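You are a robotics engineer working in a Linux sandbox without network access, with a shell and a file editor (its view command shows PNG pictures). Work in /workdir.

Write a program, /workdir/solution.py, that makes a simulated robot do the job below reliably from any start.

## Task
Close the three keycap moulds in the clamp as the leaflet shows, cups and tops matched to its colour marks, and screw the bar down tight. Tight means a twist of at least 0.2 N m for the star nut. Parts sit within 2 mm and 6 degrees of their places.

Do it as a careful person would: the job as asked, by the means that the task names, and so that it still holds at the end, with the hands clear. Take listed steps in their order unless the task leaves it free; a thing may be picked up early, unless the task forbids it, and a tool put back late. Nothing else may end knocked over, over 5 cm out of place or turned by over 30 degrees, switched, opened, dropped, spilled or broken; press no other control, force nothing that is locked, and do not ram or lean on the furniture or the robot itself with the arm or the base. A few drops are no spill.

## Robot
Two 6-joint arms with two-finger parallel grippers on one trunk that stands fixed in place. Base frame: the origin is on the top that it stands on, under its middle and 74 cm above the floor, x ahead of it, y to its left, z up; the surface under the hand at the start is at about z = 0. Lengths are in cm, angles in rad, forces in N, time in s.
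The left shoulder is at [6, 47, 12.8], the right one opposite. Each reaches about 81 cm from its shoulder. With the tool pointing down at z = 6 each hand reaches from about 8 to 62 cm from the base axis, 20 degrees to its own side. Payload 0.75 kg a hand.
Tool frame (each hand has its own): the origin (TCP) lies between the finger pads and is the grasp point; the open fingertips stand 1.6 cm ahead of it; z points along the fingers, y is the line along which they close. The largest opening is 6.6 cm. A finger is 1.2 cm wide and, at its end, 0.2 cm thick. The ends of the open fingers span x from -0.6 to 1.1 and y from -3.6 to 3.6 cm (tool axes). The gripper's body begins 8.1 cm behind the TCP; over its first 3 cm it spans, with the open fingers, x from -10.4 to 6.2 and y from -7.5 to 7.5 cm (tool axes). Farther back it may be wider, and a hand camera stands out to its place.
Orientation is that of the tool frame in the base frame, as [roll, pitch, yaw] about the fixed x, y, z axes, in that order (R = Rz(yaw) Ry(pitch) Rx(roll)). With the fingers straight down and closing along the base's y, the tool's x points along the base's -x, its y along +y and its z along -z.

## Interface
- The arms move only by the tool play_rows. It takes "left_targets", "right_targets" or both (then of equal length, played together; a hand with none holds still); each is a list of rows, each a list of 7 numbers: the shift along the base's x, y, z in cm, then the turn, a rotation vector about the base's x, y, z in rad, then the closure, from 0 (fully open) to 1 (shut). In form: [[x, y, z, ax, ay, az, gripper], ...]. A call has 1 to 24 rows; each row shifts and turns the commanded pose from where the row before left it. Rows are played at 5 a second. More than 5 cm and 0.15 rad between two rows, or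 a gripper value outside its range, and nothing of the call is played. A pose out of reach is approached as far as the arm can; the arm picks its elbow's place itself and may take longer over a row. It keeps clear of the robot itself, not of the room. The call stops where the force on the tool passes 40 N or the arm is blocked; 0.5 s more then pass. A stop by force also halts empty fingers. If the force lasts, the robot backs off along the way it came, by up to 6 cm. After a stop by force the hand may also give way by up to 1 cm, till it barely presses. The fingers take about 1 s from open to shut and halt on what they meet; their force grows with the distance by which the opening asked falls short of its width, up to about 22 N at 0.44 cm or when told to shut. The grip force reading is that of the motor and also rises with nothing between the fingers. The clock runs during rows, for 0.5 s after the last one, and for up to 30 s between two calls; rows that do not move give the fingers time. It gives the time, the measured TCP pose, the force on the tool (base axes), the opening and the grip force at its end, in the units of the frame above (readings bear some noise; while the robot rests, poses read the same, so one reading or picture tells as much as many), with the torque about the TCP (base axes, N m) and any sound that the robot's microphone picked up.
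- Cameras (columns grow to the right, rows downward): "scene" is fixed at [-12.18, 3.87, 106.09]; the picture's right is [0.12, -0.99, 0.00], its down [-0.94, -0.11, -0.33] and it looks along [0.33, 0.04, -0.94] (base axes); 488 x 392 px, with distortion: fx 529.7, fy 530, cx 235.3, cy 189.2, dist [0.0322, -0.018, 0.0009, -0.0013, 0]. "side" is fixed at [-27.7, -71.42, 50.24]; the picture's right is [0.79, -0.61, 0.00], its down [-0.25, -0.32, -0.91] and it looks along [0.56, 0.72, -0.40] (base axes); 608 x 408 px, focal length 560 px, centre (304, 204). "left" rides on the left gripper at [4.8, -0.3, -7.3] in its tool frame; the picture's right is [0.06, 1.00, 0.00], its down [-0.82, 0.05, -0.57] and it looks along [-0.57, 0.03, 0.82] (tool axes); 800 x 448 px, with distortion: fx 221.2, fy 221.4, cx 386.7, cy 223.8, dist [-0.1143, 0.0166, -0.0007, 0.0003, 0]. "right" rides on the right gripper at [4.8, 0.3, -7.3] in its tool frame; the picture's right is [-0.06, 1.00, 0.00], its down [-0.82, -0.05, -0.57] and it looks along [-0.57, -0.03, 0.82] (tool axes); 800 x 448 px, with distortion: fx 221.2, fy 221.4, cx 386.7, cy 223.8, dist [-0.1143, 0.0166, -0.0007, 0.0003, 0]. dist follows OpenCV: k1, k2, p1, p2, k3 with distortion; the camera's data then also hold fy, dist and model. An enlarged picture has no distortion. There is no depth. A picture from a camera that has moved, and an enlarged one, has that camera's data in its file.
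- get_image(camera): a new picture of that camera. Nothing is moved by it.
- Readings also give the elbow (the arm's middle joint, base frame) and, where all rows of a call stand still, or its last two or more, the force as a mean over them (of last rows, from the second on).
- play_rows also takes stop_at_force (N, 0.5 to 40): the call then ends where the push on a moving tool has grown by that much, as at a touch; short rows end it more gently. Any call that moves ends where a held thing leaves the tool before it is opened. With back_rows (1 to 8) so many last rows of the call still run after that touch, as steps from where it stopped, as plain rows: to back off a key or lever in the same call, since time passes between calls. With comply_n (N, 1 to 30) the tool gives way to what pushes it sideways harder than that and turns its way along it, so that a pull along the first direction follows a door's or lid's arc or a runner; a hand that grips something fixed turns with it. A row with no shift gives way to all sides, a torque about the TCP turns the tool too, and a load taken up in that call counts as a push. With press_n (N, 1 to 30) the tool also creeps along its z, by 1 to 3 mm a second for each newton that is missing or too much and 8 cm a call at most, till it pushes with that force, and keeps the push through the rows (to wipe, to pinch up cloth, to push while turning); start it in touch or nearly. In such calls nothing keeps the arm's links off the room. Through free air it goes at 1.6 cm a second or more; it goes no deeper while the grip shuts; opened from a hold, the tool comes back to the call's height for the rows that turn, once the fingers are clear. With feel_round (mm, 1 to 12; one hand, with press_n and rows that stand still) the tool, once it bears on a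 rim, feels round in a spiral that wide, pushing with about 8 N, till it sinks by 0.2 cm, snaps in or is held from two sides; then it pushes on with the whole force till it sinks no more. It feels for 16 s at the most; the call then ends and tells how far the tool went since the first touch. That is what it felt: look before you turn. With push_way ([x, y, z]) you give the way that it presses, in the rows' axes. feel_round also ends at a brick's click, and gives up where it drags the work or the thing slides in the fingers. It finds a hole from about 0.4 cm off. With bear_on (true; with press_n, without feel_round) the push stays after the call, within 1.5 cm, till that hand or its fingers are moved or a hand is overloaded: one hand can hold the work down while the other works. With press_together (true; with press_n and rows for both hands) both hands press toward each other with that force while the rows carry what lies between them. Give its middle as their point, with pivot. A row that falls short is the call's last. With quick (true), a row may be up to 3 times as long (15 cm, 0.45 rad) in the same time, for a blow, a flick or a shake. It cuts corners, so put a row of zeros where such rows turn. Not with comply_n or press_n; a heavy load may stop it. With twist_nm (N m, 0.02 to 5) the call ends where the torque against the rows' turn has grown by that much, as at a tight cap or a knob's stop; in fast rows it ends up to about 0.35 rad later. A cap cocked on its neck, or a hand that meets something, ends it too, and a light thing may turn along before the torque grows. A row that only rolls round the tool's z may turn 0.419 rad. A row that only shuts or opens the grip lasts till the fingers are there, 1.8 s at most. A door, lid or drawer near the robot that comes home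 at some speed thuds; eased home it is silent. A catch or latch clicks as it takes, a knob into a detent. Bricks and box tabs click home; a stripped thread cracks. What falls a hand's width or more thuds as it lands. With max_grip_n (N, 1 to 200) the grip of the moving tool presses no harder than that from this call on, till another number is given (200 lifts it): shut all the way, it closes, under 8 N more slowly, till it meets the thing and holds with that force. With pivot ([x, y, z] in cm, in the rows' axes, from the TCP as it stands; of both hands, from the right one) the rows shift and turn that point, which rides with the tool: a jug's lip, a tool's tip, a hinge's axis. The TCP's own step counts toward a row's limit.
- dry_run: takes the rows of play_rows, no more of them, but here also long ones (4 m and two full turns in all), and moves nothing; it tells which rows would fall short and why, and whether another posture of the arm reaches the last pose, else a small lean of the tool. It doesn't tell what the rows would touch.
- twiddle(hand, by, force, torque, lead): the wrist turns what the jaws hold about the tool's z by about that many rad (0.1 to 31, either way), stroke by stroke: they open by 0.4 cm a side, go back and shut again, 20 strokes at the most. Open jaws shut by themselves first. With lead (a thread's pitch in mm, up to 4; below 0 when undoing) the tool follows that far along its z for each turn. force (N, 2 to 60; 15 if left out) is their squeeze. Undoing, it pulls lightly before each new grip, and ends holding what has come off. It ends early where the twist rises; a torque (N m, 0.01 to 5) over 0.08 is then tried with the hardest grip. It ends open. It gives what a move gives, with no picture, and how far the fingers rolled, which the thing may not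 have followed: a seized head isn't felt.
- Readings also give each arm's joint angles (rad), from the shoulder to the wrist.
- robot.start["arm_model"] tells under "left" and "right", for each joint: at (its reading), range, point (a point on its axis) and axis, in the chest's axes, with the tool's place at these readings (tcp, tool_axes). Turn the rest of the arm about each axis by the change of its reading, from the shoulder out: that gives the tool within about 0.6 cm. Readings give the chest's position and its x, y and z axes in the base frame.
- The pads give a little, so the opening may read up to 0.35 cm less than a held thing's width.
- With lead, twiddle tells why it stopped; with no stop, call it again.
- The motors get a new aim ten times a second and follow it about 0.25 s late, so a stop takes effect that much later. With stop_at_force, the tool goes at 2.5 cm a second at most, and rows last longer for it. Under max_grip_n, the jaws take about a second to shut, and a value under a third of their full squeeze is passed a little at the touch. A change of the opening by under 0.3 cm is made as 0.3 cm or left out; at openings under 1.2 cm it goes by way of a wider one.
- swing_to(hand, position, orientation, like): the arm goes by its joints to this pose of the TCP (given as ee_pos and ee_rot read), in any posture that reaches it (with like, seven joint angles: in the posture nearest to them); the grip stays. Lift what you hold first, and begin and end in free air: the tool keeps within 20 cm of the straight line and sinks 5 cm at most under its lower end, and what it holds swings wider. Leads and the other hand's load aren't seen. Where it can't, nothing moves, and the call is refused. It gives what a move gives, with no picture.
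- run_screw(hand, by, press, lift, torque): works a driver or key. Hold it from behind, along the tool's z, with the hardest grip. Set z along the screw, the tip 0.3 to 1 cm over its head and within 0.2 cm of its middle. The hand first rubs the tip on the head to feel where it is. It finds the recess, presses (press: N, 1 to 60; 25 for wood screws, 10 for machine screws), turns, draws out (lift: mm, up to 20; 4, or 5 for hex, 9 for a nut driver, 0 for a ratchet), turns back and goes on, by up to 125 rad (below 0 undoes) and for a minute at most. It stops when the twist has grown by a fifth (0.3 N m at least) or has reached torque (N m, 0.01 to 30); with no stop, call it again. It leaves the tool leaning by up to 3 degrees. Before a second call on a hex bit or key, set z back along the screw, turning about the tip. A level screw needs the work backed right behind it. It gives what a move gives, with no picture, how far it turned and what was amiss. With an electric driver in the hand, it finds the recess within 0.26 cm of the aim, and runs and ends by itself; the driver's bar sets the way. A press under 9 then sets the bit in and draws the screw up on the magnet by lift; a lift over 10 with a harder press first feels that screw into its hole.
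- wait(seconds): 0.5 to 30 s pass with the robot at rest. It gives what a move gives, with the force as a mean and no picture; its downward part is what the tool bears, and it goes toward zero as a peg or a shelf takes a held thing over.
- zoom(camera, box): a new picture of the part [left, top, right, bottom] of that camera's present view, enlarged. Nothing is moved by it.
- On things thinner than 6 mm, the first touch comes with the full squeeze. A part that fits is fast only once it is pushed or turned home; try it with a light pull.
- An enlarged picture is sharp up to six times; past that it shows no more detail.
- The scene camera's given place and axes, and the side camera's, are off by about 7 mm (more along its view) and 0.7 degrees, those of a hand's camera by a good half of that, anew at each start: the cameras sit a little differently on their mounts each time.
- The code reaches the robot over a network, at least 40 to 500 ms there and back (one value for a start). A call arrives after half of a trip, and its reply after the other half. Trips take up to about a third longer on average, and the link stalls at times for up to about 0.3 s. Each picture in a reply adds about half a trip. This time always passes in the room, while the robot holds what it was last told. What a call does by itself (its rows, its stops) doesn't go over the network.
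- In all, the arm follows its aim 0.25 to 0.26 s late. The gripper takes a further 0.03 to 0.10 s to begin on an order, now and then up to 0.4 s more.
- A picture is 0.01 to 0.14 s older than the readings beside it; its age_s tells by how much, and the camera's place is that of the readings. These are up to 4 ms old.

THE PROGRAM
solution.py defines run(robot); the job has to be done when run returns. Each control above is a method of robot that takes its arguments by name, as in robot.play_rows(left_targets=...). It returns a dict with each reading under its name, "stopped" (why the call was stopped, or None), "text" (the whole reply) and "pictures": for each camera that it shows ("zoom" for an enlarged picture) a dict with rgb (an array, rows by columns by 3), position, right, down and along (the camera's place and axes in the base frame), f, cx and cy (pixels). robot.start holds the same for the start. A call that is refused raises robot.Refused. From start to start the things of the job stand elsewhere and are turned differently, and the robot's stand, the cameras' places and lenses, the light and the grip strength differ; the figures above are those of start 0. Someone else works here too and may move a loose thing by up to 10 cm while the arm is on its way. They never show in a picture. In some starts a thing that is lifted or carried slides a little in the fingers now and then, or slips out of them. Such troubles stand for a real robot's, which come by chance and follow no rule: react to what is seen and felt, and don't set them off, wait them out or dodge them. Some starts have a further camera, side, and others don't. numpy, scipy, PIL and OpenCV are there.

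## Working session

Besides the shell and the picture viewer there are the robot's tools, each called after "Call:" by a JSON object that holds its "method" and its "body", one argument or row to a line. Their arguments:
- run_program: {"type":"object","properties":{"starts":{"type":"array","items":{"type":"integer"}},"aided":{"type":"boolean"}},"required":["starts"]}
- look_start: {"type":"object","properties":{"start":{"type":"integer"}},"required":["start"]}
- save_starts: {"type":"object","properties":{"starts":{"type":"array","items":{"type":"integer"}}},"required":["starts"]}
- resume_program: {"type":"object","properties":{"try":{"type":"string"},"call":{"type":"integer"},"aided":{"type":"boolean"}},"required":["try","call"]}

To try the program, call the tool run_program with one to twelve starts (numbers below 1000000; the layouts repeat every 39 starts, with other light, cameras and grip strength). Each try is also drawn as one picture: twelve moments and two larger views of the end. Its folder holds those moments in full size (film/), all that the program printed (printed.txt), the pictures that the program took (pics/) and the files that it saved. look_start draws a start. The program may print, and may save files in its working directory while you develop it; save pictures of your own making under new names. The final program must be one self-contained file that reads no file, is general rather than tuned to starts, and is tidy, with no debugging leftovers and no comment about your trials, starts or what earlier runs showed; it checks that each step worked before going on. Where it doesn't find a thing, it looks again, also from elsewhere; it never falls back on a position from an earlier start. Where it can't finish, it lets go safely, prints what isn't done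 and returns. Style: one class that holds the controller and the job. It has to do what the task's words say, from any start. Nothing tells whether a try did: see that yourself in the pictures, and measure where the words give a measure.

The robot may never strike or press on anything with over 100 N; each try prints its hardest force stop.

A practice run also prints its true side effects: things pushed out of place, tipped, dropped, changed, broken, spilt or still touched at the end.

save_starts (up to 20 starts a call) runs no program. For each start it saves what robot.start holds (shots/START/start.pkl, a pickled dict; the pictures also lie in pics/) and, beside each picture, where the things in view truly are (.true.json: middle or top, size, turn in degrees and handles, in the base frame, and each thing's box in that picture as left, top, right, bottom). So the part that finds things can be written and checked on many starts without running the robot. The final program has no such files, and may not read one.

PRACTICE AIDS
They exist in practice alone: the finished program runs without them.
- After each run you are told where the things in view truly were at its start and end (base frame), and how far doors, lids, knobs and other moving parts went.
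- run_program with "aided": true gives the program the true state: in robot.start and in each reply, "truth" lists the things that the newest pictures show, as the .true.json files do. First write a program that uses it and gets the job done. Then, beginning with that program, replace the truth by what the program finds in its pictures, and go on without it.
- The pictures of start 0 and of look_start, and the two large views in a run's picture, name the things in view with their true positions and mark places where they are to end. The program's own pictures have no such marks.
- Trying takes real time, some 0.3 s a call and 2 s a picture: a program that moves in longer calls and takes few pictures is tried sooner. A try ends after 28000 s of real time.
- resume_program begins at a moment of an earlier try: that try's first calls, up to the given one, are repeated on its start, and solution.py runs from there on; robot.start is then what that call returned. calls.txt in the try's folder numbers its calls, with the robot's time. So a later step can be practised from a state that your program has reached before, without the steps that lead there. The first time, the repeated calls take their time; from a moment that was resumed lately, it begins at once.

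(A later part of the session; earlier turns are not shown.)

Call:
{"method": "run_program", "body": {
  "starts": [1,7,9,17,20,22,25,30,33,35]
}}

```text
start 1: the program ran to its end; ended at 26 s after 24 calls; force stops 0; side effects: none; picture: runs/012_start1/film.png
truly, at the start (base frame, cm): mould clamp middle [25.3, 5.0, 3.5], turned 80.0 degrees; mould cup middle [28.5, 32.1, 1.4], turned -115.0 degrees; mould cup middle [22.4, 21.6, 1.4], turned -33.0 degrees; mould cup middle [5.6, 18.3, 1.4], turned 83.0 degrees; stem core middle [16.1, 5.8, 1.2], turned -175.0 degrees; stem core middle [6.9, 7.3, 1.2], turned 120.0 degrees; stem core middle [10.8, 12.3, 1.2], turned 80.0 degrees; mould top middle [48.0, -18.8, 0.8], turned -24.0 degrees; mould top middle [18.0, -20.9, 0.8], turned -163.0 degrees; mould top middle [37.3, -8.8, 0.8], turned -136.0 degrees; pressure bar middle [35.0, 14.0, 0.5], turned -97.0 degrees; star nut middle [21.2, 27.7, 0.7], turned -91.0 degrees; star nut middle [9.2, -4.2, 0.7], turned -92.0 degrees; mould leaflet middle [50.4, 32.3, 13.3], turned -90.0 degrees; volume knob middle [34.2, 55.1, 0.8], turned -90.0 degrees; pad keycap middle [29.4, 55.1, 0.6], turned -88.0 degrees
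truly, at the end (base frame, cm): mould clamp middle [25.3, 5.0, 3.5], turned 80.0 degrees; mould cup middle [28.5, 32.1, 1.4], turned -115.0 degrees; mould cup middle [22.4, 21.6, 1.4], turned -33.0 degrees; mould cup middle [5.6, 18.3, 1.4], turned 83.0 degrees; stem core middle [16.1, 5.8, 1.2], turned -175.0 degrees; stem core middle [6.9, 7.3, 1.2], turned 120.0 degrees; stem core middle [10.8, 12.3, 1.2], turned 80.0 degrees; mould top middle [48.0, -18.8, 0.8], turned -24.0 degrees; mould top middle [18.0, -20.9, 0.8], turned -163.0 degrees; mould top middle [37.3, -8.8, 0.8], turned -136.0 degrees; pressure bar middle [35.0, 14.0, 0.5], turned -97.0 degrees; star nut middle [21.2, 27.7, 0.7], turned -91.0 degrees; star nut middle [9.2, -4.2, 0.7], turned -92.0 degrees; pad switch middle [19.8, 55.1, 0.8], turned -94.0 degrees; pad keycap middle [29.4, 55.1, 0.6], turned -88.0 degrees; pad switch middle [24.6, 59.9, 0.8], turned -92.0 degrees
left None [21.17, 55.88, 25.12]
right None [21.43, -56.29, 26.0]
16 44 12:55:40

start 7: the program ran to its end; ended at 29 s after 27 calls; force stops 0; side effects: none; picture: runs/012_start7/film.png
truly, at the start (base frame, cm): mould clamp middle [21.1, -4.5, 3.5], turned -101.0 degrees; mould cup middle [20.6, -22.7, 1.4], turned -10.0 degrees; mould cup middle [9.5, -7.8, 1.4], turned -161.0 degrees; mould cup middle [8.5, 4.9, 1.4], turned 54.0 degrees; stem core middle [31.2, -15.5, 1.2], turned 86.0 degrees; stem core middle [16.5, 12.7, 1.2], turned 3.0 degrees; stem core middle [28.1, -20.9, 1.2], turned -164.0 degrees; mould top middle [29.3, -34.2, 0.8], turned 177.0 degrees; mould top middle [38.6, -42.1, 0.8], turned 96.0 degrees; mould top middle [10.0, -25.6, 0.8], turned -78.0 degrees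; pressure bar middle [31.9, -0.3, 0.5], turned -92.0 degrees; star nut middle [24.0, 12.5, 0.7], turned 130.0 degrees; star nut middle [16.1, -34.9, 0.7], turned 124.0 degrees; pad keycap middle [34.2, 44.9, 0.6], turned -93.0 degrees; pad keycap middle [34.2, 49.7, 0.6], turned -87.0 degrees; volume knob middle [34.2, 40.1, 0.8], turned -90.0 degrees
truly, at the end (base frame, cm): mould clamp middle [21.1, -4.5, 3.5], turned -101.0 degrees; mould cup middle [20.6, -22.7, 1.4], turned -10.0 degrees; mould cup middle [9.5, -7.8, 1.4], turned -161.0 degrees; mould cup middle [8.5, 4.9, 1.4], turned 54.0 degrees; stem core middle [31.2, -15.5, 1.2], turned 86.0 degrees; stem core middle [16.5, 12.7, 1.2], turned 3.0 degrees; stem core middle [28.1, -20.9, 1.2], turned -164.0 degrees; mould top middle [29.3, -34.2, 0.8], turned 177.0 degrees; mould top middle [38.6, -42.1, 0.8], turned 96.0 degrees; mould top middle [10.0, -25.6, 0.8], turned -78.0 degrees; pressure bar middle [31.9, -0.3, 0.5], turned -92.0 degrees; star nut middle [24.0, 12.5, 0.7], turned 130.0 degrees; star nut middle [16.1, -34.9, 0.7], turned 124.0 degrees; pad switch middle [19.8, 49.7, 0.8], turned -91.0 degrees; pad switch middle [24.6, 49.7, 0.8], turned -84.0 degrees; pad switch middle [19.8, 44.9, 0.8], turned -86.0 degrees
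left None [21.97, 55.89, 25.04]
right None [21.9, -55.89, 24.9]
19 46 12:55:45

start 9: the program ran to its end; ended at 24 s after 24 calls; force stops 0; side effects: none; picture: runs/012_start9/film.png
truly, at the start (base frame, cm): mould clamp middle [25.0, 0.0, 3.5], turned -90.0 degrees; mould cup middle [22.2, 21.5, 1.4], turned -127.0 degrees; mould cup middle [29.6, 35.1, 1.4], turned -96.0 degrees; mould cup middle [29.8, 22.5, 1.4], turned 148.0 degrees; stem core middle [17.4, 29.3, 1.2], turned 131.0 degrees; stem core middle [42.4, -9.6, 1.2], turned -84.0 degrees; stem core middle [15.5, -0.8, 1.2], turned 139.0 degrees; mould top middle [39.5, -35.2, 0.8], turned -90.0 degrees; mould top middle [13.7, -9.6, 0.8], turned -161.0 degrees; mould top middle [7.9, -17.3, 0.8], turned 105.0 degrees; pressure bar middle [32.2, -3.4, 0.5], turned -89.0 degrees; star nut middle [13.5, 5.1, 0.7], turned -58.0 degrees; star nut middle [12.4, -23.5, 0.7], turned 36.0 degrees; mould leaflet middle [48.7, 15.0, 13.3], turned -89.0 degrees; volume knob middle [34.2, 45.1, 0.8], turned -90.0 degrees; pad keycap middle [29.4, 45.1, 0.6], turned -88.0 degrees
truly, at the end (base frame, cm): mould clamp middle [25.0, 0.0, 3.5], turned -90.0 degrees; mould cup middle [22.2, 21.5, 1.4], turned -127.0 degrees; mould cup middle [29.6, 35.1, 1.4], turned -96.0 degrees; mould cup middle [29.8, 22.5, 1.4], turned 148.0 degrees; stem core middle [17.4, 29.3, 1.2], turned 131.0 degrees; stem core middle [42.4, -9.6, 1.2], turned -84.0 degrees; stem core middle [15.5, -0.8, 1.2], turned 139.0 degrees; mould top middle [39.5, -35.2, 0.8], turned -90.0 degrees; mould top middle [13.7, -9.6, 0.8], turned -161.0 degrees; mould top middle [7.9, -17.3, 0.8], turned 105.0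 degrees; pressure bar middle [32.2, -3.4, 0.5], turned -89.0 degrees; star nut middle [13.5, 5.1, 0.7], turned -58.0 degrees; star nut middle [12.4, -23.5, 0.7], turned 36.0 degrees; pad switch middle [19.8, 49.9, 0.8], turned -86.0 degrees; pad switch middle [24.6, 49.9, 0.8], turned -92.0 degrees; pad switch middle [19.8, 45.1, 0.8], turned -94.0 degrees
left None [21.45, 56.13, 25.85]
right None [21.42, -55.8, 25.28]
16 35 12:56:03

start 17: the program ran to its end; ended at 25 s after 27 calls; force stops 0; side effects: none; picture: runs/012_start17/film.png
truly, at the start (base frame, cm): mould clamp middle [22.8, -1.7, 3.5], turned -89.0 degrees; mould cup middle [29.9, 31.4, 1.4], turned -43.0 degrees; mould cup middle [12.6, -2.2, 1.4], turned 44.0 degrees; mould cup middle [26.1, 16.4, 1.4], turned -126.0 degrees; stem core middle [34.0, 20.1, 1.2], turned -21.0 degrees; stem core middle [49.0, -3.5, 1.2], turned -53.0 degrees; stem core middle [37.2, -18.5, 1.2], turned -35.0 degrees; mould top middle [23.8, -30.9, 0.8], turned -136.0 degrees; mould top middle [30.4, -19.7, 0.8], turned 120.0 degrees; mould top middle [43.3, -26.3, 0.8], turned 4.0 degrees; pressure bar middle [33.3, -0.6, 0.5], turned -86.0 degrees; star nut middle [17.5, 13.8, 0.7], turned -84.0 degrees; star nut middle [6.6, -13.9, 0.7], turned 78.0 degrees; mould leaflet middle [47.2, 22.5, 13.3], turned -89.0 degrees
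truly, at the end (base frame, cm): mould clamp middle [22.8, -1.7, 3.5], turned -89.0 degrees; mould cup middle [29.9, 31.4, 1.4], turned -43.0 degrees; mould cup middle [12.6, -2.2, 1.4], turned 44.0 degrees; mould cup middle [26.1, 16.4, 1.4], turned -126.0 degrees; stem core middle [34.0, 20.1, 1.2], turned -21.0 degrees; stem core middle [49.0, -3.5, 1.2], turned -53.0 degrees; stem core middle [37.2, -18.5, 1.2], turned -35.0 degrees; mould top middle [23.8, -30.9, 0.8], turned -136.0 degrees; mould top middle [30.4, -19.7, 0.8], turned 120.0 degrees; mould top middle [43.3, -26.3, 0.8], turned 4.0 degrees; pressure bar middle [33.3, -0.6, 0.5], turned -86.0 degrees; star nut middle [17.5, 13.8, 0.7], turned -84.0 degrees; star nut middle [6.6, -13.9, 0.7], turned 78.0 degrees; pad switch middle [19.8, 49.9, 0.8], turned -86.0 degrees; pad switch middle [24.6, 49.9, 0.8], turned -92.0 degrees; pad switch middle [19.8, 54.7, 0.8], turned -91.0 degrees
left None [21.17, 56.15, 26.17]
right None [21.34, -55.87, 25.26]
19 44 12:55:12

start 20: the program ran to its end; ended at 23 s after 27 calls; force stops 0; side effects: none; picture: runs/012_start20/film.png
truly, at the start (base frame, cm): mould clamp middle [24.9, -8.1, 3.5], turned -83.0 degrees; mould cup middle [25.7, 19.9, 1.4], turned -163.0 degrees; mould cup middle [24.9, 9.5, 1.4], turned 53.0 degrees; mould cup middle [17.3, 8.6, 1.4], turned -11.0 degrees; stem core middle [10.8, -20.5, 1.2], turned 116.0 degrees; stem core middle [6.0, -12.6, 1.2], turned 125.0 degrees; stem core middle [34.2, -37.2, 1.2], turned 136.0 degrees; mould top middle [47.0, -27.3, 0.8], turned 5.0 degrees; mould top middle [13.4, -9.7, 0.8], turned -155.0 degrees; mould top middle [20.9, -30.0, 0.8], turned -62.0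 degrees; pressure bar middle [34.1, -3.8, 0.5], turned -86.0 degrees; star nut middle [12.8, 16.9, 0.7], turned 136.0 degrees; star nut middle [42.0, -20.5, 0.7], turned 135.0 degrees; pad keycap middle [34.2, 44.9, 0.6], turned -93.0 degrees; pad keycap middle [34.2, 49.7, 0.6], turned -87.0 degrees; volume knob middle [34.2, 40.1, 0.8], turned -90.0 degrees
truly, at the end (base frame, cm): mould clamp middle [24.9, -8.1, 3.5], turned -83.0 degrees; mould cup middle [25.7, 19.9, 1.4], turned -163.0 degrees; mould cup middle [24.9, 9.5, 1.4], turned 53.0 degrees; mould cup middle [17.3, 8.6, 1.4], turned -11.0 degrees; stem core middle [10.8, -20.5, 1.2], turned 116.0 degrees; stem core middle [6.0, -12.6, 1.2], turned 125.0 degrees; stem core middle [34.2, -37.2, 1.2], turned 136.0 degrees; mould top middle [47.0, -27.3, 0.8], turned 5.0 degrees; mould top middle [13.4, -9.7, 0.8], turned -155.0 degrees; mould top middle [20.9, -30.0, 0.8], turned -62.0 degrees; pressure bar middle [34.1, -3.8, 0.5], turned -86.0 degrees; star nut middle [12.8, 16.9, 0.7], turned 136.0 degrees; star nut middle [42.0, -20.5, 0.7], turned 135.0 degrees; pad switch middle [19.8, 49.7, 0.8], turned -91.0 degrees; pad switch middle [24.6, 49.7, 0.8], turned -84.0 degrees; pad switch middle [19.8, 44.9, 0.8], turned -86.0 degrees
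left None [21.92, 56.11, 25.07]
right None [21.85, -55.95, 25.05]
19 42 12:55:42

start 22: the program ran to its end; ended at 31 s after 23 calls; force stops 0; side effects: none; picture: runs/012_start22/film.png
truly, at the start (base frame, cm): mould clamp middle [23.5, 10.6, 3.5], turned -85.0 degrees; mould cup middle [33.4, 27.9, 1.4], turned -54.0 degrees; mould cup middle [22.0, 40.1, 1.4], turned 7.0 degrees; mould cup middle [2.8, 13.5, 1.4], turned 152.0 degrees; stem core middle [27.0, -4.7, 1.2], turned -108.0 degrees; stem core middle [7.6, -0.4, 1.2], turned -7.0 degrees; stem core middle [43.6, 0.9, 1.2], turned 138.0 degrees; mould top middle [14.1, 6.7, 0.8], turned 5.0 degrees; mould top middle [16.5, -6.2, 0.8], turned 100.0 degrees; mould top middle [26.0, -17.9, 0.8], turned 105.0 degrees; pressure bar middle [32.4, 9.7, 0.5], turned -91.0 degrees; star nut middle [12.3, 34.4, 0.7], turned -141.0 degrees; star nut middle [37.0, -5.0, 0.7], turned -169.0 degrees; mould leaflet middle [49.2, 26.5, 13.3], turned -92.0 degrees; green t-shirt middle [69.6, -20.0, 0.2], its own corners (two of the hem, then the upper outer ends) [[87.9, -6.5, 0.2], [87.8, -33.4, 0.5], [60.9, -40.9, 0.3], [60.9, 0.9, 0.3]], the middle of its top edge [53.6, -20.0, 0.2], 100% lying open; volume knob middle [34.2, 55.1, 0.8], turned -90.0 degrees
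truly, at the end (base frame, cm): mould clamp middle [23.5, 10.6, 3.5], turned -85.0 degrees; mould cup middle [33.4, 27.9, 1.4], turned -54.0 degrees; mould cup middle [22.0, 40.1, 1.4], turned 7.0 degrees; mould cup middle [2.8, 13.5, 1.4], turned 152.0 degrees; stem core middle [27.0, -4.7, 1.2], turned -108.0 degrees; stem core middle [7.6, -0.4, 1.2], turned -7.0 degrees; stem core middle [43.6, 0.9, 1.2], turned 138.0 degrees; mould top middle [14.1, 6.7, 0.8], turned 5.0 degrees; mould top middle [16.5, -6.2, 0.8], turned 100.0 degrees; mould top middle [26.0, -17.9, 0.8], turned 105.0 degrees; pressure bar middle [32.4, 9.7, 0.5], turned -91.0 degrees; star nut middle [12.3, 34.4, 0.7], turned -141.0 degrees; star nut middle [37.0, -5.0, 0.7], turned -169.0 degrees; pad switch middle [19.8, 55.1, 0.8], turned -94.0 degrees; pad keycap middle [29.4, 55.1, 0.6], turned -88.0 degrees; pad switch middle [19.8, 59.9, 0.8], turned -86.0 degrees
left None [21.44, 56.01, 25.56]
right None [21.51, -55.9, 25.57]
15 39 12:56:07

start 25: the program ran to its end; ended at 32 s after 23 calls; force stops 0; side effects: none; picture: runs/012_start25/film.png
truly, at the start (base frame, cm): mould clamp middle [26.4, 2.0, 3.5], turned -89.0 degrees; mould cup middle [14.9, 17.2, 1.4], turned 75.0 degrees; mould cup middle [9.4, 7.8, 1.4], turned 62.0 degrees; mould cup middle [16.2, 28.7, 1.4], turned 41.0 degrees; stem core middle [19.1, -0.3, 1.2], turned -83.0 degrees; stem core middle [25.7, -13.6, 1.2], turned -104.0 degrees; stem core middle [29.3, -22.4, 1.2], turned 130.0 degrees; mould top middle [16.9, -13.6, 0.8], turned 112.0 degrees; mould top middle [42.8, -4.8, 0.8], turned -28.0 degrees; mould top middle [17.1, -25.1, 0.8], turned -157.0 degrees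; pressure bar middle [34.8, 1.7, 0.5], turned -90.0 degrees; star nut middle [23.9, 29.9, 0.7], turned 162.0 degrees; star nut middle [14.0, -4.2, 0.7], turned 59.0 degrees; mould leaflet middle [48.5, 21.8, 13.3], turned -88.0 degrees; volume knob middle [34.2, 45.1, 0.8], turned -90.0 degrees; pad keycap middle [29.4, 45.1, 0.6], turned -88.0 degrees
truly, at the end (base frame, cm): mould clamp middle [26.4, 2.0, 3.5], turned -89.0 degrees; mould cup middle [14.9, 17.2, 1.4], turned 75.0 degrees; mould cup middle [9.4, 7.8, 1.4], turned 62.0 degrees; mould cup middle [16.2, 28.7, 1.4], turned 41.0 degrees; stem core middle [19.1, -0.3, 1.2], turned -83.0 degrees; stem core middle [25.7, -13.6, 1.2], turned -104.0 degrees; stem core middle [29.3, -22.4, 1.2], turned 130.0 degrees; mould top middle [16.9, -13.6, 0.8], turned 112.0 degrees; mould top middle [42.8, -4.8, 0.8], turned -28.0 degrees; mould top middle [17.1, -25.1, 0.8], turned -157.0 degrees; pressure bar middle [34.8, 1.7, 0.5], turned -90.0 degrees; star nut middle [23.9, 29.9, 0.7], turned 162.0 degrees; star nut middle [14.0, -4.2, 0.7], turned 59.0 degrees; pad switch middle [19.8, 49.9, 0.8], turned -86.0 degrees; pad switch middle [24.6, 49.9, 0.8], turned -92.0 degrees; pad switch middle [19.8, 54.7, 0.8], turned -91.0 degrees
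left None [21.4, 56.17, 25.61]
right None [21.73, -55.83, 25.24]
15 45 12:55:12

start 30: the program ran to its end; ended at 27 s after 24 calls; force stops 0; side effects: none; picture: runs/012_start30/film.png
truly, at the start (base frame, cm): mould clamp middle [25.7, 0.6, 3.5], turned -87.0 degrees; mould cup middle [6.7, 7.4, 1.4], turned 63.0 degrees; mould cup middle [24.5, 17.4, 1.4], turned -81.0 degrees; mould cup middle [31.6, 38.3, 1.4], turned -25.0 degrees; stem core middle [14.7, 21.5, 1.2], turned -24.0 degrees; stem core middle [11.3, -13.6, 1.2], turned 32.0 degrees; stem core middle [33.2, -27.0, 1.2], turned -133.0 degrees; mould top middle [44.7, -2.3, 0.8], turned -86.0 degrees; mould top middle [52.1, -9.2, 0.8], turned -134.0 degrees; mould top middle [27.2, -15.5, 0.8], turned 84.0 degrees; pressure bar middle [33.2, 3.1, 0.5], turned -88.0 degrees; star nut middle [20.4, 30.5, 0.7], turned 162.0 degrees; star nut middle [45.3, -26.9, 0.7], turned 136.0 degrees; mould leaflet middle [48.0, 25.3, 13.3], turned -95.0 degrees; green t-shirt middle [69.6, -25.0, 0.2], its own corners (two of the hem, then the upper outer ends) [[87.9, -11.5, 0.2], [87.8, -38.4, 0.5], [60.9, -45.9, 0.3], [60.9, -4.1, 0.3]], the middle of its top edge [53.6, -25.0, 0.2], 100% lying open
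truly, at the end (base frame, cm): mould clamp middle [25.7, 0.6, 3.5], turned -87.0 degrees; mould cup middle [6.7, 7.4, 1.4], turned 63.0 degrees; mould cup middle [24.5, 17.4, 1.4], turned -81.0 degrees; mould cup middle [31.6, 38.3, 1.4], turned -25.0 degrees; stem core middle [14.7, 21.5, 1.2], turned -24.0 degrees; stem core middle [11.3, -13.6, 1.2], turned 32.0 degrees; stem core middle [33.2, -27.0, 1.2], turned -133.0 degrees; mould top middle [44.7, -2.3, 0.8], turned -86.0 degrees; mould top middle [52.1, -9.2, 0.8], turned -134.0 degrees; mould top middle [27.2, -15.5, 0.8], turned 84.0 degrees; pressure bar middle [33.2, 3.1, 0.5], turned -88.0 degrees; star nut middle [20.4, 30.5, 0.7], turned 162.0 degrees; star nut middle [45.3, -26.9, 0.7], turned 136.0 degrees; pad switch middle [19.8, 50.1, 0.8], turned -94.0 degrees; pad switch middle [19.8, 54.9, 0.8], turned -86.0 degrees; pad switch middle [24.6, 54.9, 0.8], turned -92.0 degrees
left None [21.51, 56.17, 25.79]
right None [21.66, -56.1, 25.39]
16 45 12:55:13

start 33: the program ran to its end; ended at 26 s after 27 calls; force stops 0; side effects: none; picture: runs/012_start33/film.png
truly, at the start (base frame, cm): mould clamp middle [20.3, -19.9, 3.5], turned 164.0 degrees; mould cup middle [12.8, 14.0, 1.4], turned -86.0 degrees; mould cup middle [18.2, 30.3, 1.4], turned -3.0 degrees; mould cup middle [33.2, 21.8, 1.4], turned -48.0 degrees; stem core middle [27.9, -8.4, 1.2], turned -166.0 degrees; stem core middle [17.3, -36.6, 1.2], turned 25.0 degrees; stem core middle [39.7, -26.5, 1.2], turned -126.0 degrees; mould top middle [44.8, -6.6, 0.8], turned 96.0 degrees; mould top middle [20.6, 6.6, 0.8], turned 99.0 degrees; mould top middle [47.8, -23.7, 0.8], turned -82.0 degrees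; pressure bar middle [33.5, 0.0, 0.5], turned -90.0 degrees; star nut middle [21.8, -8.8, 0.7], turned 22.0 degrees; star nut middle [28.7, 2.4, 0.7], turned 84.0 degrees; mould leaflet middle [49.1, 19.4, 13.3], turned -90.0 degrees
truly, at the end (base frame, cm): mould clamp middle [20.3, -19.9, 3.5], turned 164.0 degrees; mould cup middle [12.8, 14.0, 1.4], turned -86.0 degrees; mould cup middle [18.2, 30.3, 1.4], turned -3.0 degrees; mould cup middle [33.2, 21.8, 1.4], turned -48.0 degrees; stem core middle [27.9, -8.4, 1.2], turned -166.0 degrees; stem core middle [17.3, -36.6, 1.2], turned 25.0 degrees; stem core middle [39.7, -26.5, 1.2], turned -126.0 degrees; mould top middle [44.8, -6.6, 0.8], turned 96.0 degrees; mould top middle [20.6, 6.6, 0.8], turned 99.0 degrees; mould top middle [47.8, -23.7, 0.8], turned -82.0 degrees; pressure bar middle [33.5, 0.0, 0.5], turned -90.0 degrees; star nut middle [21.8, -8.8, 0.7], turned 22.0 degrees; star nut middle [28.7, 2.4, 0.7], turned 84.0 degrees; pad switch middle [19.8, 49.9, 0.8], turned -86.0 degrees; pad switch middle [24.6, 49.9, 0.8], turned -92.0 degrees; pad switch middle [19.8, 45.1, 0.8], turned -94.0 degrees
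left None [21.48, 55.7, 25.31]
right None [21.28, -55.72, 25.03]
19 43 12:55:41

start 35: the program ran to its end; ended at 28 s after 29 calls; force stops 0; side effects: none; picture: runs/012_start35/film.png
truly, at the start (base frame, cm): mould clamp middle [22.0, -14.0, 3.5], turned -90.0 degrees; mould cup middle [27.1, 2.6, 1.4], turned -94.0 degrees; mould cup middle [11.8, -6.9, 1.4], turned -36.0 degrees; mould cup middle [16.7, 21.2, 1.4], turned 100.0 degrees; stem core middle [30.0, -12.3, 1.2], turned 67.0 degrees; stem core middle [38.4, -13.3, 1.2], turned 17.0 degrees; stem core middle [13.2, 14.3, 1.2], turned -129.0 degrees; mould top middle [22.3, -37.7, 0.8], turned 77.0 degrees; mould top middle [29.5, -30.5, 0.8], turned -14.0 degrees; mould top middle [3.9, -14.3, 0.8], turned -104.0 degrees; pressure bar middle [42.0, -37.5, 0.5], turned 91.0 degrees; star nut middle [24.3, 12.8, 0.7], turned 24.0 degrees; star nut middle [29.4, -22.6, 0.7], turned -166.0 degrees; mould leaflet middle [48.4, 15.0, 13.3], turned -92.0 degrees; pad keycap middle [29.4, 35.1, 0.6], turned -88.0 degrees; volume knob middle [34.2, 35.1, 0.8], turned -90.0 degrees
truly, at the end (base frame, cm): mould clamp middle [22.0, -14.0, 3.5], turned -90.0 degrees; mould cup middle [27.1, 2.6, 1.4], turned -94.0 degrees; mould cup middle [11.8, -6.9, 1.4], turned -36.0 degrees; mould cup middle [16.7, 21.2, 1.4], turned 100.0 degrees; stem core middle [30.0, -12.3, 1.2], turned 67.0 degrees; stem core middle [38.4, -13.3, 1.2], turned 17.0 degrees; stem core middle [13.2, 14.3, 1.2], turned -129.0 degrees; mould top middle [22.3, -37.7, 0.8], turned 77.0 degrees; mould top middle [29.5, -30.5, 0.8], turned -14.0 degrees; mould top middle [3.9, -14.3, 0.8], turned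 -104.0 degrees; pressure bar middle [42.0, -37.5, 0.5], turned 91.0 degrees; star nut middle [24.3, 12.8, 0.7], turned 24.0 degrees; star nut middle [29.4, -22.6, 0.7], turned -166.0 degrees; pad switch middle [24.6, 49.5, 0.8], turned -89.0 degrees; pad switch middle [19.8, 49.5, 0.8], turned -96.0 degrees; pad switch middle [24.6, 44.7, 0.8], turned -84.0 degrees
left None [21.52, 55.82, 25.48]
right None [21.39, -55.93, 25.1]
21 46 12:55:15
```

```bash
cd /workdir; ls; ls dev runs; cat dev/vis.py
```

```text
dev
pics
runs
shots
solution.py
start0
dev:
__pycache__
an1.pkl
an1.py
an2.py
an3.py
an4.py
an5.py
base0.py
dim_bar.json
dim_clamp.json
dim_core.json
dim_cup.json
dim_nut.json
dim_top.json
dims.py
draw.py
kin.py
lib.py
mt.pkl
o_bar.png
o_clamp.png
o_core.png
o_cup.png
o_nut.png
o_top.png
parts.py
sheet.py
sheet0.png
sheet1.png
sheet2.png
sheet3.png
stats.py
t.png
t2.png
tile.py
truth.py
vis.py

runs:
002_start1
004_start0
005_start0
006_start0
007_start0
008_start0
009_start0
010_start0
011_start0
012_start1
012_start17
012_start20
012_start22
012_start25
012_start30
012_start33
012_start35
012_start7
012_start9
from types import SimpleNamespace as Record

import cv2
import numpy as np
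from scipy.spatial.transform import Rotation


# ---------------------------------------------------------------- poses (4 x 4, cm)

def pose(position=(0, 0, 0), rotation=None):
    matrix = np.eye(4)
    matrix[:3, 3] = position
    if rotation is not None:
        matrix[:3, :3] = rotation
    return matrix


def turn(vector):
    return Rotation.from_rotvec(vector).as_matrix()


def turn_of(matrix):
    return Rotation.from_matrix(matrix[:3, :3]).as_rotvec()


def upright(x, y, z=0.0, yaw=0.0):
    return pose((x, y, z), turn((0, 0, yaw)))


def inverse(matrix):
    back = matrix[:3, :3].T
    return pose(-back @ matrix[:3, 3], back)


def carry(matrix, points):
    return np.asarray(points, float) @ matrix[:3, :3].T + matrix[:3, 3]


def yaw_of(matrix):
    return np.arctan2(matrix[1, 0] - matrix[0, 1], matrix[0, 0] + matrix[1, 1])


def length(vector):
    return float(np.linalg.norm(vector))


def unit(vectors):
    return vectors / np.maximum(np.linalg.norm(vectors, axis=-1, keepdims=True), 1e-9)


# ---------------------------------------------------------------- shapes

def loft(levels, at=(0.0, 0.0), corner=0.0, lobes=None, cut=False):
    """A solid (or a cut) through levels of (z, half x, half y); with lobes it is round or a star."""
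    return Record(levels=np.array(levels, float), at=np.array(at, float), corner=corner, lobes=lobes, cut=cut)


def outline(piece, level):
    z, half_x, half_y = level
    if piece.lobes is not None:
        angle = np.linspace(0, 2 * np.pi, 72 if piece.lobes else 20, endpoint=False)
        radius = half_x + piece.lobes * np.cos(6 * angle)
        flat = np.c_[radius * np.cos(angle), radius * np.sin(angle)]
    else:
        quarter = np.array([[half_x, half_y - piece.corner], [half_x - piece.corner, half_y]])
        half = np.vstack([quarter, quarter[::-1] * [-1, 1]])
        flat = np.vstack([half, -half])[::1 if piece.corner else 2]
    return np.c_[flat + piece.at, np.full(len(flat), z)]


def along(start, end, spacing, count=None):
    """Points on a straight edge, kept off its ends, each with the edge's direction."""
    span = length(end - start)
    count = int(span / spacing) if count is None else count
    share = (np.arange(count)[:, None] + 1) / (count + 1)
    return np.hstack([start + share * (end - start), np.tile(unit(end - start), (count, 1))])


def shape(pieces, spacing, marks=(), counts=None):
    edges = []
    cnt = []
    def add(a, b, n=None):
        e = along(a, b, spacing, n if counts is None else counts[len(cnt)])
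        cnt.append(len(e)); edges.append(e)
    for piece in pieces:
        rings = [outline(piece, level) for level in piece.levels]
        for ring in rings:
            for i in range(len(ring)):
                if piece.lobes is not None:
                    edges.append(np.r_[ring[i], unit(ring[(i + 1) % len(ring)] - ring[i - 1])][None])
                else:
                    add(ring[i - 1], ring[i])
        if piece.lobes is None:
            for lower, upper in zip(rings, rings[1:]):
                for a, b in zip(lower, upper):
                    add(a, b)
    for a, b in marks:
        add(np.array(a, float), np.array(b, float), 3)
    edges = np.vstack(edges)
    return Record(pieces=[p for p in pieces if len(p.levels) > 1], points=edges[:, :3], ways=edges[:, 3:], counts=cnt)


def inside(form, points):
    solid = np.zeros(len(points), bool)
    for piece in form.pieces:
        skin = 0.012 if piece.cut else -0.012
        z = piece.levels[:, 0]
        near = np.flatnonzero((points[:, 2] > z[0] - skin) & (points[:, 2] < z[-1] + skin))
        x, y = (points[near, :2] - piece.at).T
        half_x = np.interp(points[near, 2], z, piece.levels[:, 1]) + skin
        if piece.lobes is None:
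            half_y = np.interp(points[near, 2], z, piece.levels[:, 2]) + skin
            x, y = abs(x), abs(y)
            hit = (x < half_x) & (y < half_y) & (x + y < half_x + half_y - piece.corner)
        else:
            hit = np.hypot(x, y) < half_x + piece.lobes * np.cos(6 * np.arctan2(y, x))
        solid[near[hit]] = not piece.cut
    return solid


RAY = np.r_[np.arange(0.03, 0.4, 0.05), np.arange(0.4, 3.2, 0.14), np.arange(3.2, 9.0, 0.3)]


def seen_edges(form, eye):
    """The edge points that can be seen from eye (both in the shape's frame), with the flanks of round posts."""
    edges = [np.hstack([form.points, form.ways])]
    for piece in form.pieces:
        if piece.lobes == 0 and not piece.cut:
            towards = unit(eye[:2] - piece.at)
            for (z0, r0, _), (z1, r1, _) in zip(piece.levels, piece.levels[1:]):
                if r0 == r1:
                    for side in (r0, -r0):
                        foot = piece.at + side * np.array([-towards[1], towards[0]])
                        edges.append(along(np.r_[foot, z0], np.r_[foot, z1], 0.15, max(2, int(round((z1-z0)/0.15/4))*4)))
    edges = np.vstack(edges)
    rays = edges[:, None, :3] + RAY[:, None] * unit(eye - edges[:, :3])[:, None]
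    hidden = inside(form, rays.reshape(-1, 3)).reshape(len(edges), -1).any(axis=1)
    return edges, ~hidden


# ---------------------------------------------------------------- pictures

def view_of(picture, frame=None):
    """A picture with its camera's pose, given in frame (the base, if there is none)."""
    axes = np.array([picture['right'], picture['down'], picture['along']]).T
    camera = pose(picture['position'], Rotation.from_matrix(axes).as_matrix())
    rgb = np.asarray(picture['rgb'], np.float32)
    return Record(rgb=rgb, tone=np.log(cv2.GaussianBlur(rgb, (0, 0), 0.8) + 20), f=picture['f'],
                  centre=np.array([picture['cx'], picture['cy']]) - 0.5,
                  camera=camera if frame is None else inverse(frame) @ camera,
                  free=np.ones(rgb.shape[:2], np.uint8))


def project(view, points):
    local = carry(inverse(view.camera), points)
    depth = np.maximum(local[..., 2:], 0.05)
    return view.f * local[..., :2] / depth + view.centre, depth[..., 0]


def edges_in(view, form, place):
    """The shape's visible edge points in a view: in the shape's frame, their pixels and normals."""
    edges, vis = seen_edges(form, carry(inverse(place), view.camera[:3, 3]))
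    pixels, depth = project(view, carry(place, edges[:, :3]))
    way = project(view, carry(place, edges[:, :3] + 0.01 * edges[:, 3:]))[0] - pixels
    height, width = view.free.shape
    keep = vis & (depth > 1) & (pixels > 3).all(axis=1) & (pixels < [width - 4, height - 4]).all(axis=1)
    keep &= np.linalg.norm(way, axis=1) * depth / view.f > 0.003
    keep[keep] = view.free[pixels[keep, 1].astype(int), pixels[keep, 0].astype(int)] > 0
    view.keep = keep
    return edges[keep, :3], pixels[keep], unit(way[keep])[:, ::-1] * [1, -1]


def steps_across(view, pixels, normals, reach):
    """Where the colour steps along each normal: the offsets (px) and the strengths (0 where none)."""
    offsets = np.arange(-reach - 1, reach + 2)
    line = pixels[:, None] + offsets[:, None] * normals[:, None]
    profile = 0
    for side in (-2, 0, 2):
        at = (line + side * normals[:, None, ::-1] * [1, -1]).astype(np.float32)
        profile = profile + cv2.remap(view.tone, at, None, cv2.INTER_LINEAR, borderMode=cv2.BORDER_REPLICATE) / 3
    slope = np.linalg.norm(profile[:, 2:] - profile[:, :-2], axis=2)
    before, here, after = slope[:, :-2], slope[:, 1:-1], slope[:, 2:]
    peak = (here >= before) & (here > after)
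    shift = 0.5 * (before - after) / np.minimum(before - 2 * here + after, -1e-6)
    return offsets[2:-2] + np.where(peak, shift, 0), np.where(peak, here ** 2 / (here ** 2 + 0.05 ** 2), 0)


def pick_steps(offsets, strengths, expected, width):
    score = strengths * np.exp(-0.5 * ((offsets - expected[:, None]) / width) ** 2)
    rows, best = np.arange(len(score)), score.argmax(axis=1)
    return offsets[rows, best], strengths[rows, best], score[rows, best]


def fit(views, form, place, slack=0.3, trust=(1.0, 1.0, 1.0, 0.1, 0.1, 0.1)):
    """Moves the shape, from up to slack cm off, onto the pictures' edges. trust: the spread of the given pose."""
    start, prior = place, np.diag(1 / np.square(trust))
    normal, quality, count = prior, 0.0, 0
    for stage in (1.0, 0.6, 0.35, 0.2, 0.0, 0.0):
        found = []
        for view in views:
            points, pixels, normals = edges_in(view, form, place)
            if len(points) > 3:
                scale = view.f / np.median(project(view, carry(place, points))[1])
                width = max(stage * slack * scale, 1.3)
                found.append((view, points, pixels, normals, width,
                              *steps_across(view, pixels, normals, int(2 * width) + 3)))
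        if not found:
            break
        for _ in range(4):
            normal, scores = prior.copy(), []
            pull = prior @ np.r_[start[:3, 3] - place[:3, 3], turn_of(start @ inverse(place))]
            for view, points, pixels, normals, width, offsets, strengths in found:
                world = carry(place, points)
                now, depth = project(view, world)
                expected = ((now - pixels) * normals).sum(axis=1)
                offset, strength, score = pick_steps(offsets, strengths, expected, width)
                miss = offset - expected
                weight = strength / (1 + (miss / (0.6 * width)) ** 2) ** 2 / (2.0 * width) ** 2
                tip = -((now - view.centre) * normals).sum(axis=1)
                slope = np.c_[view.f * normals, tip] / depth[:, None] @ view.camera[:3, :3].T
                rows = np.hstack([slope, np.cross(world - place[:3, 3], slope)])
                normal += rows.T @ (rows * weight[:, None])
                pull += rows.T @ (weight * miss)
                scores.append(score)
            step = np.linalg.solve(normal, pull)
            place = pose(place[:3, 3] + step[:3], turn(step[3:]) @ place[:3, :3])
            quality, count = np.concatenate(scores).mean(), sum(map(len, scores))
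    return Record(place=place, quality=quality, count=count, spread=np.sqrt(np.diag(np.linalg.inv(normal))))


def edge_maps(view, shrink):
    """How well the picture, made smaller, shows an edge in each of twelve directions."""
    small = cv2.resize(view.tone, None, fx=shrink, fy=shrink, interpolation=cv2.INTER_AREA)
    small = cv2.GaussianBlur(small, (0, 0), 0.7)
    dx, dy = (cv2.Sobel(small, cv2.CV_32F, i, 1 - i) / 4 for i in (1, 0))
    xx, xy, yy = (dx * dx).sum(axis=2), (dx * dy).sum(axis=2), (dy * dy).sum(axis=2)
    total = xx + yy + 0.06 ** 2
    maps = []
    for angle in np.arange(12) * np.pi / 12:
        agree = ((xx - yy) * np.cos(2 * angle) + 2 * xy * np.sin(2 * angle)) / total
        agree = np.maximum(agree, 0) ** 2 * (0.6 + 0.4 * total / (total + 0.25 ** 2))
        maps.append(cv2.GaussianBlur(agree.astype(np.float32), (0, 0), 0.8))
    return maps


def sweep(view, form, places, reach, detail=12.0, keep=3):
    """Tries each of the poses, shifted across the picture by up to reach cm; gives the best few."""
    middle, depth = project(view, places[0][:3, 3])
    shrink = min(1.0, detail * depth / view.f)
    span = int(reach * view.f / depth * shrink) + 1
    maps = [np.pad(m, span) for m in edge_maps(view, shrink)]
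    limit = np.array(maps[0].shape[::-1]) - 2 * span - 1
    results = []
    for place in places:
        _, pixels, normals = edges_in(view, form, place)
        if len(pixels) < 20:
            continue
        cells = np.clip(np.rint((pixels + 0.5) * shrink - 0.5), 0, limit).astype(int)
        bins = np.rint(np.arctan2(normals[:, 1], normals[:, 0]) * 12 / np.pi).astype(int) % 12
        spots = np.unique(np.c_[cells, bins], axis=0)
        total = sum(maps[k][v:v + 2 * span + 1, u:u + 2 * span + 1] for u, v, k in spots) / len(spots)
        v, u = np.unravel_index(total.argmax(), total.shape)
        middle, depth = project(view, place[:3, 3])
        shift = (np.array([u, v]) - span) / shrink * depth / view.f
        moved = pose(place[:3, 3] + view.camera[:3, :2] @ shift, place[:3, :3])
        results.append((total[v, u], moved))
    results.sort(key=lambda result: -result[0])
    return results[:keep]
```

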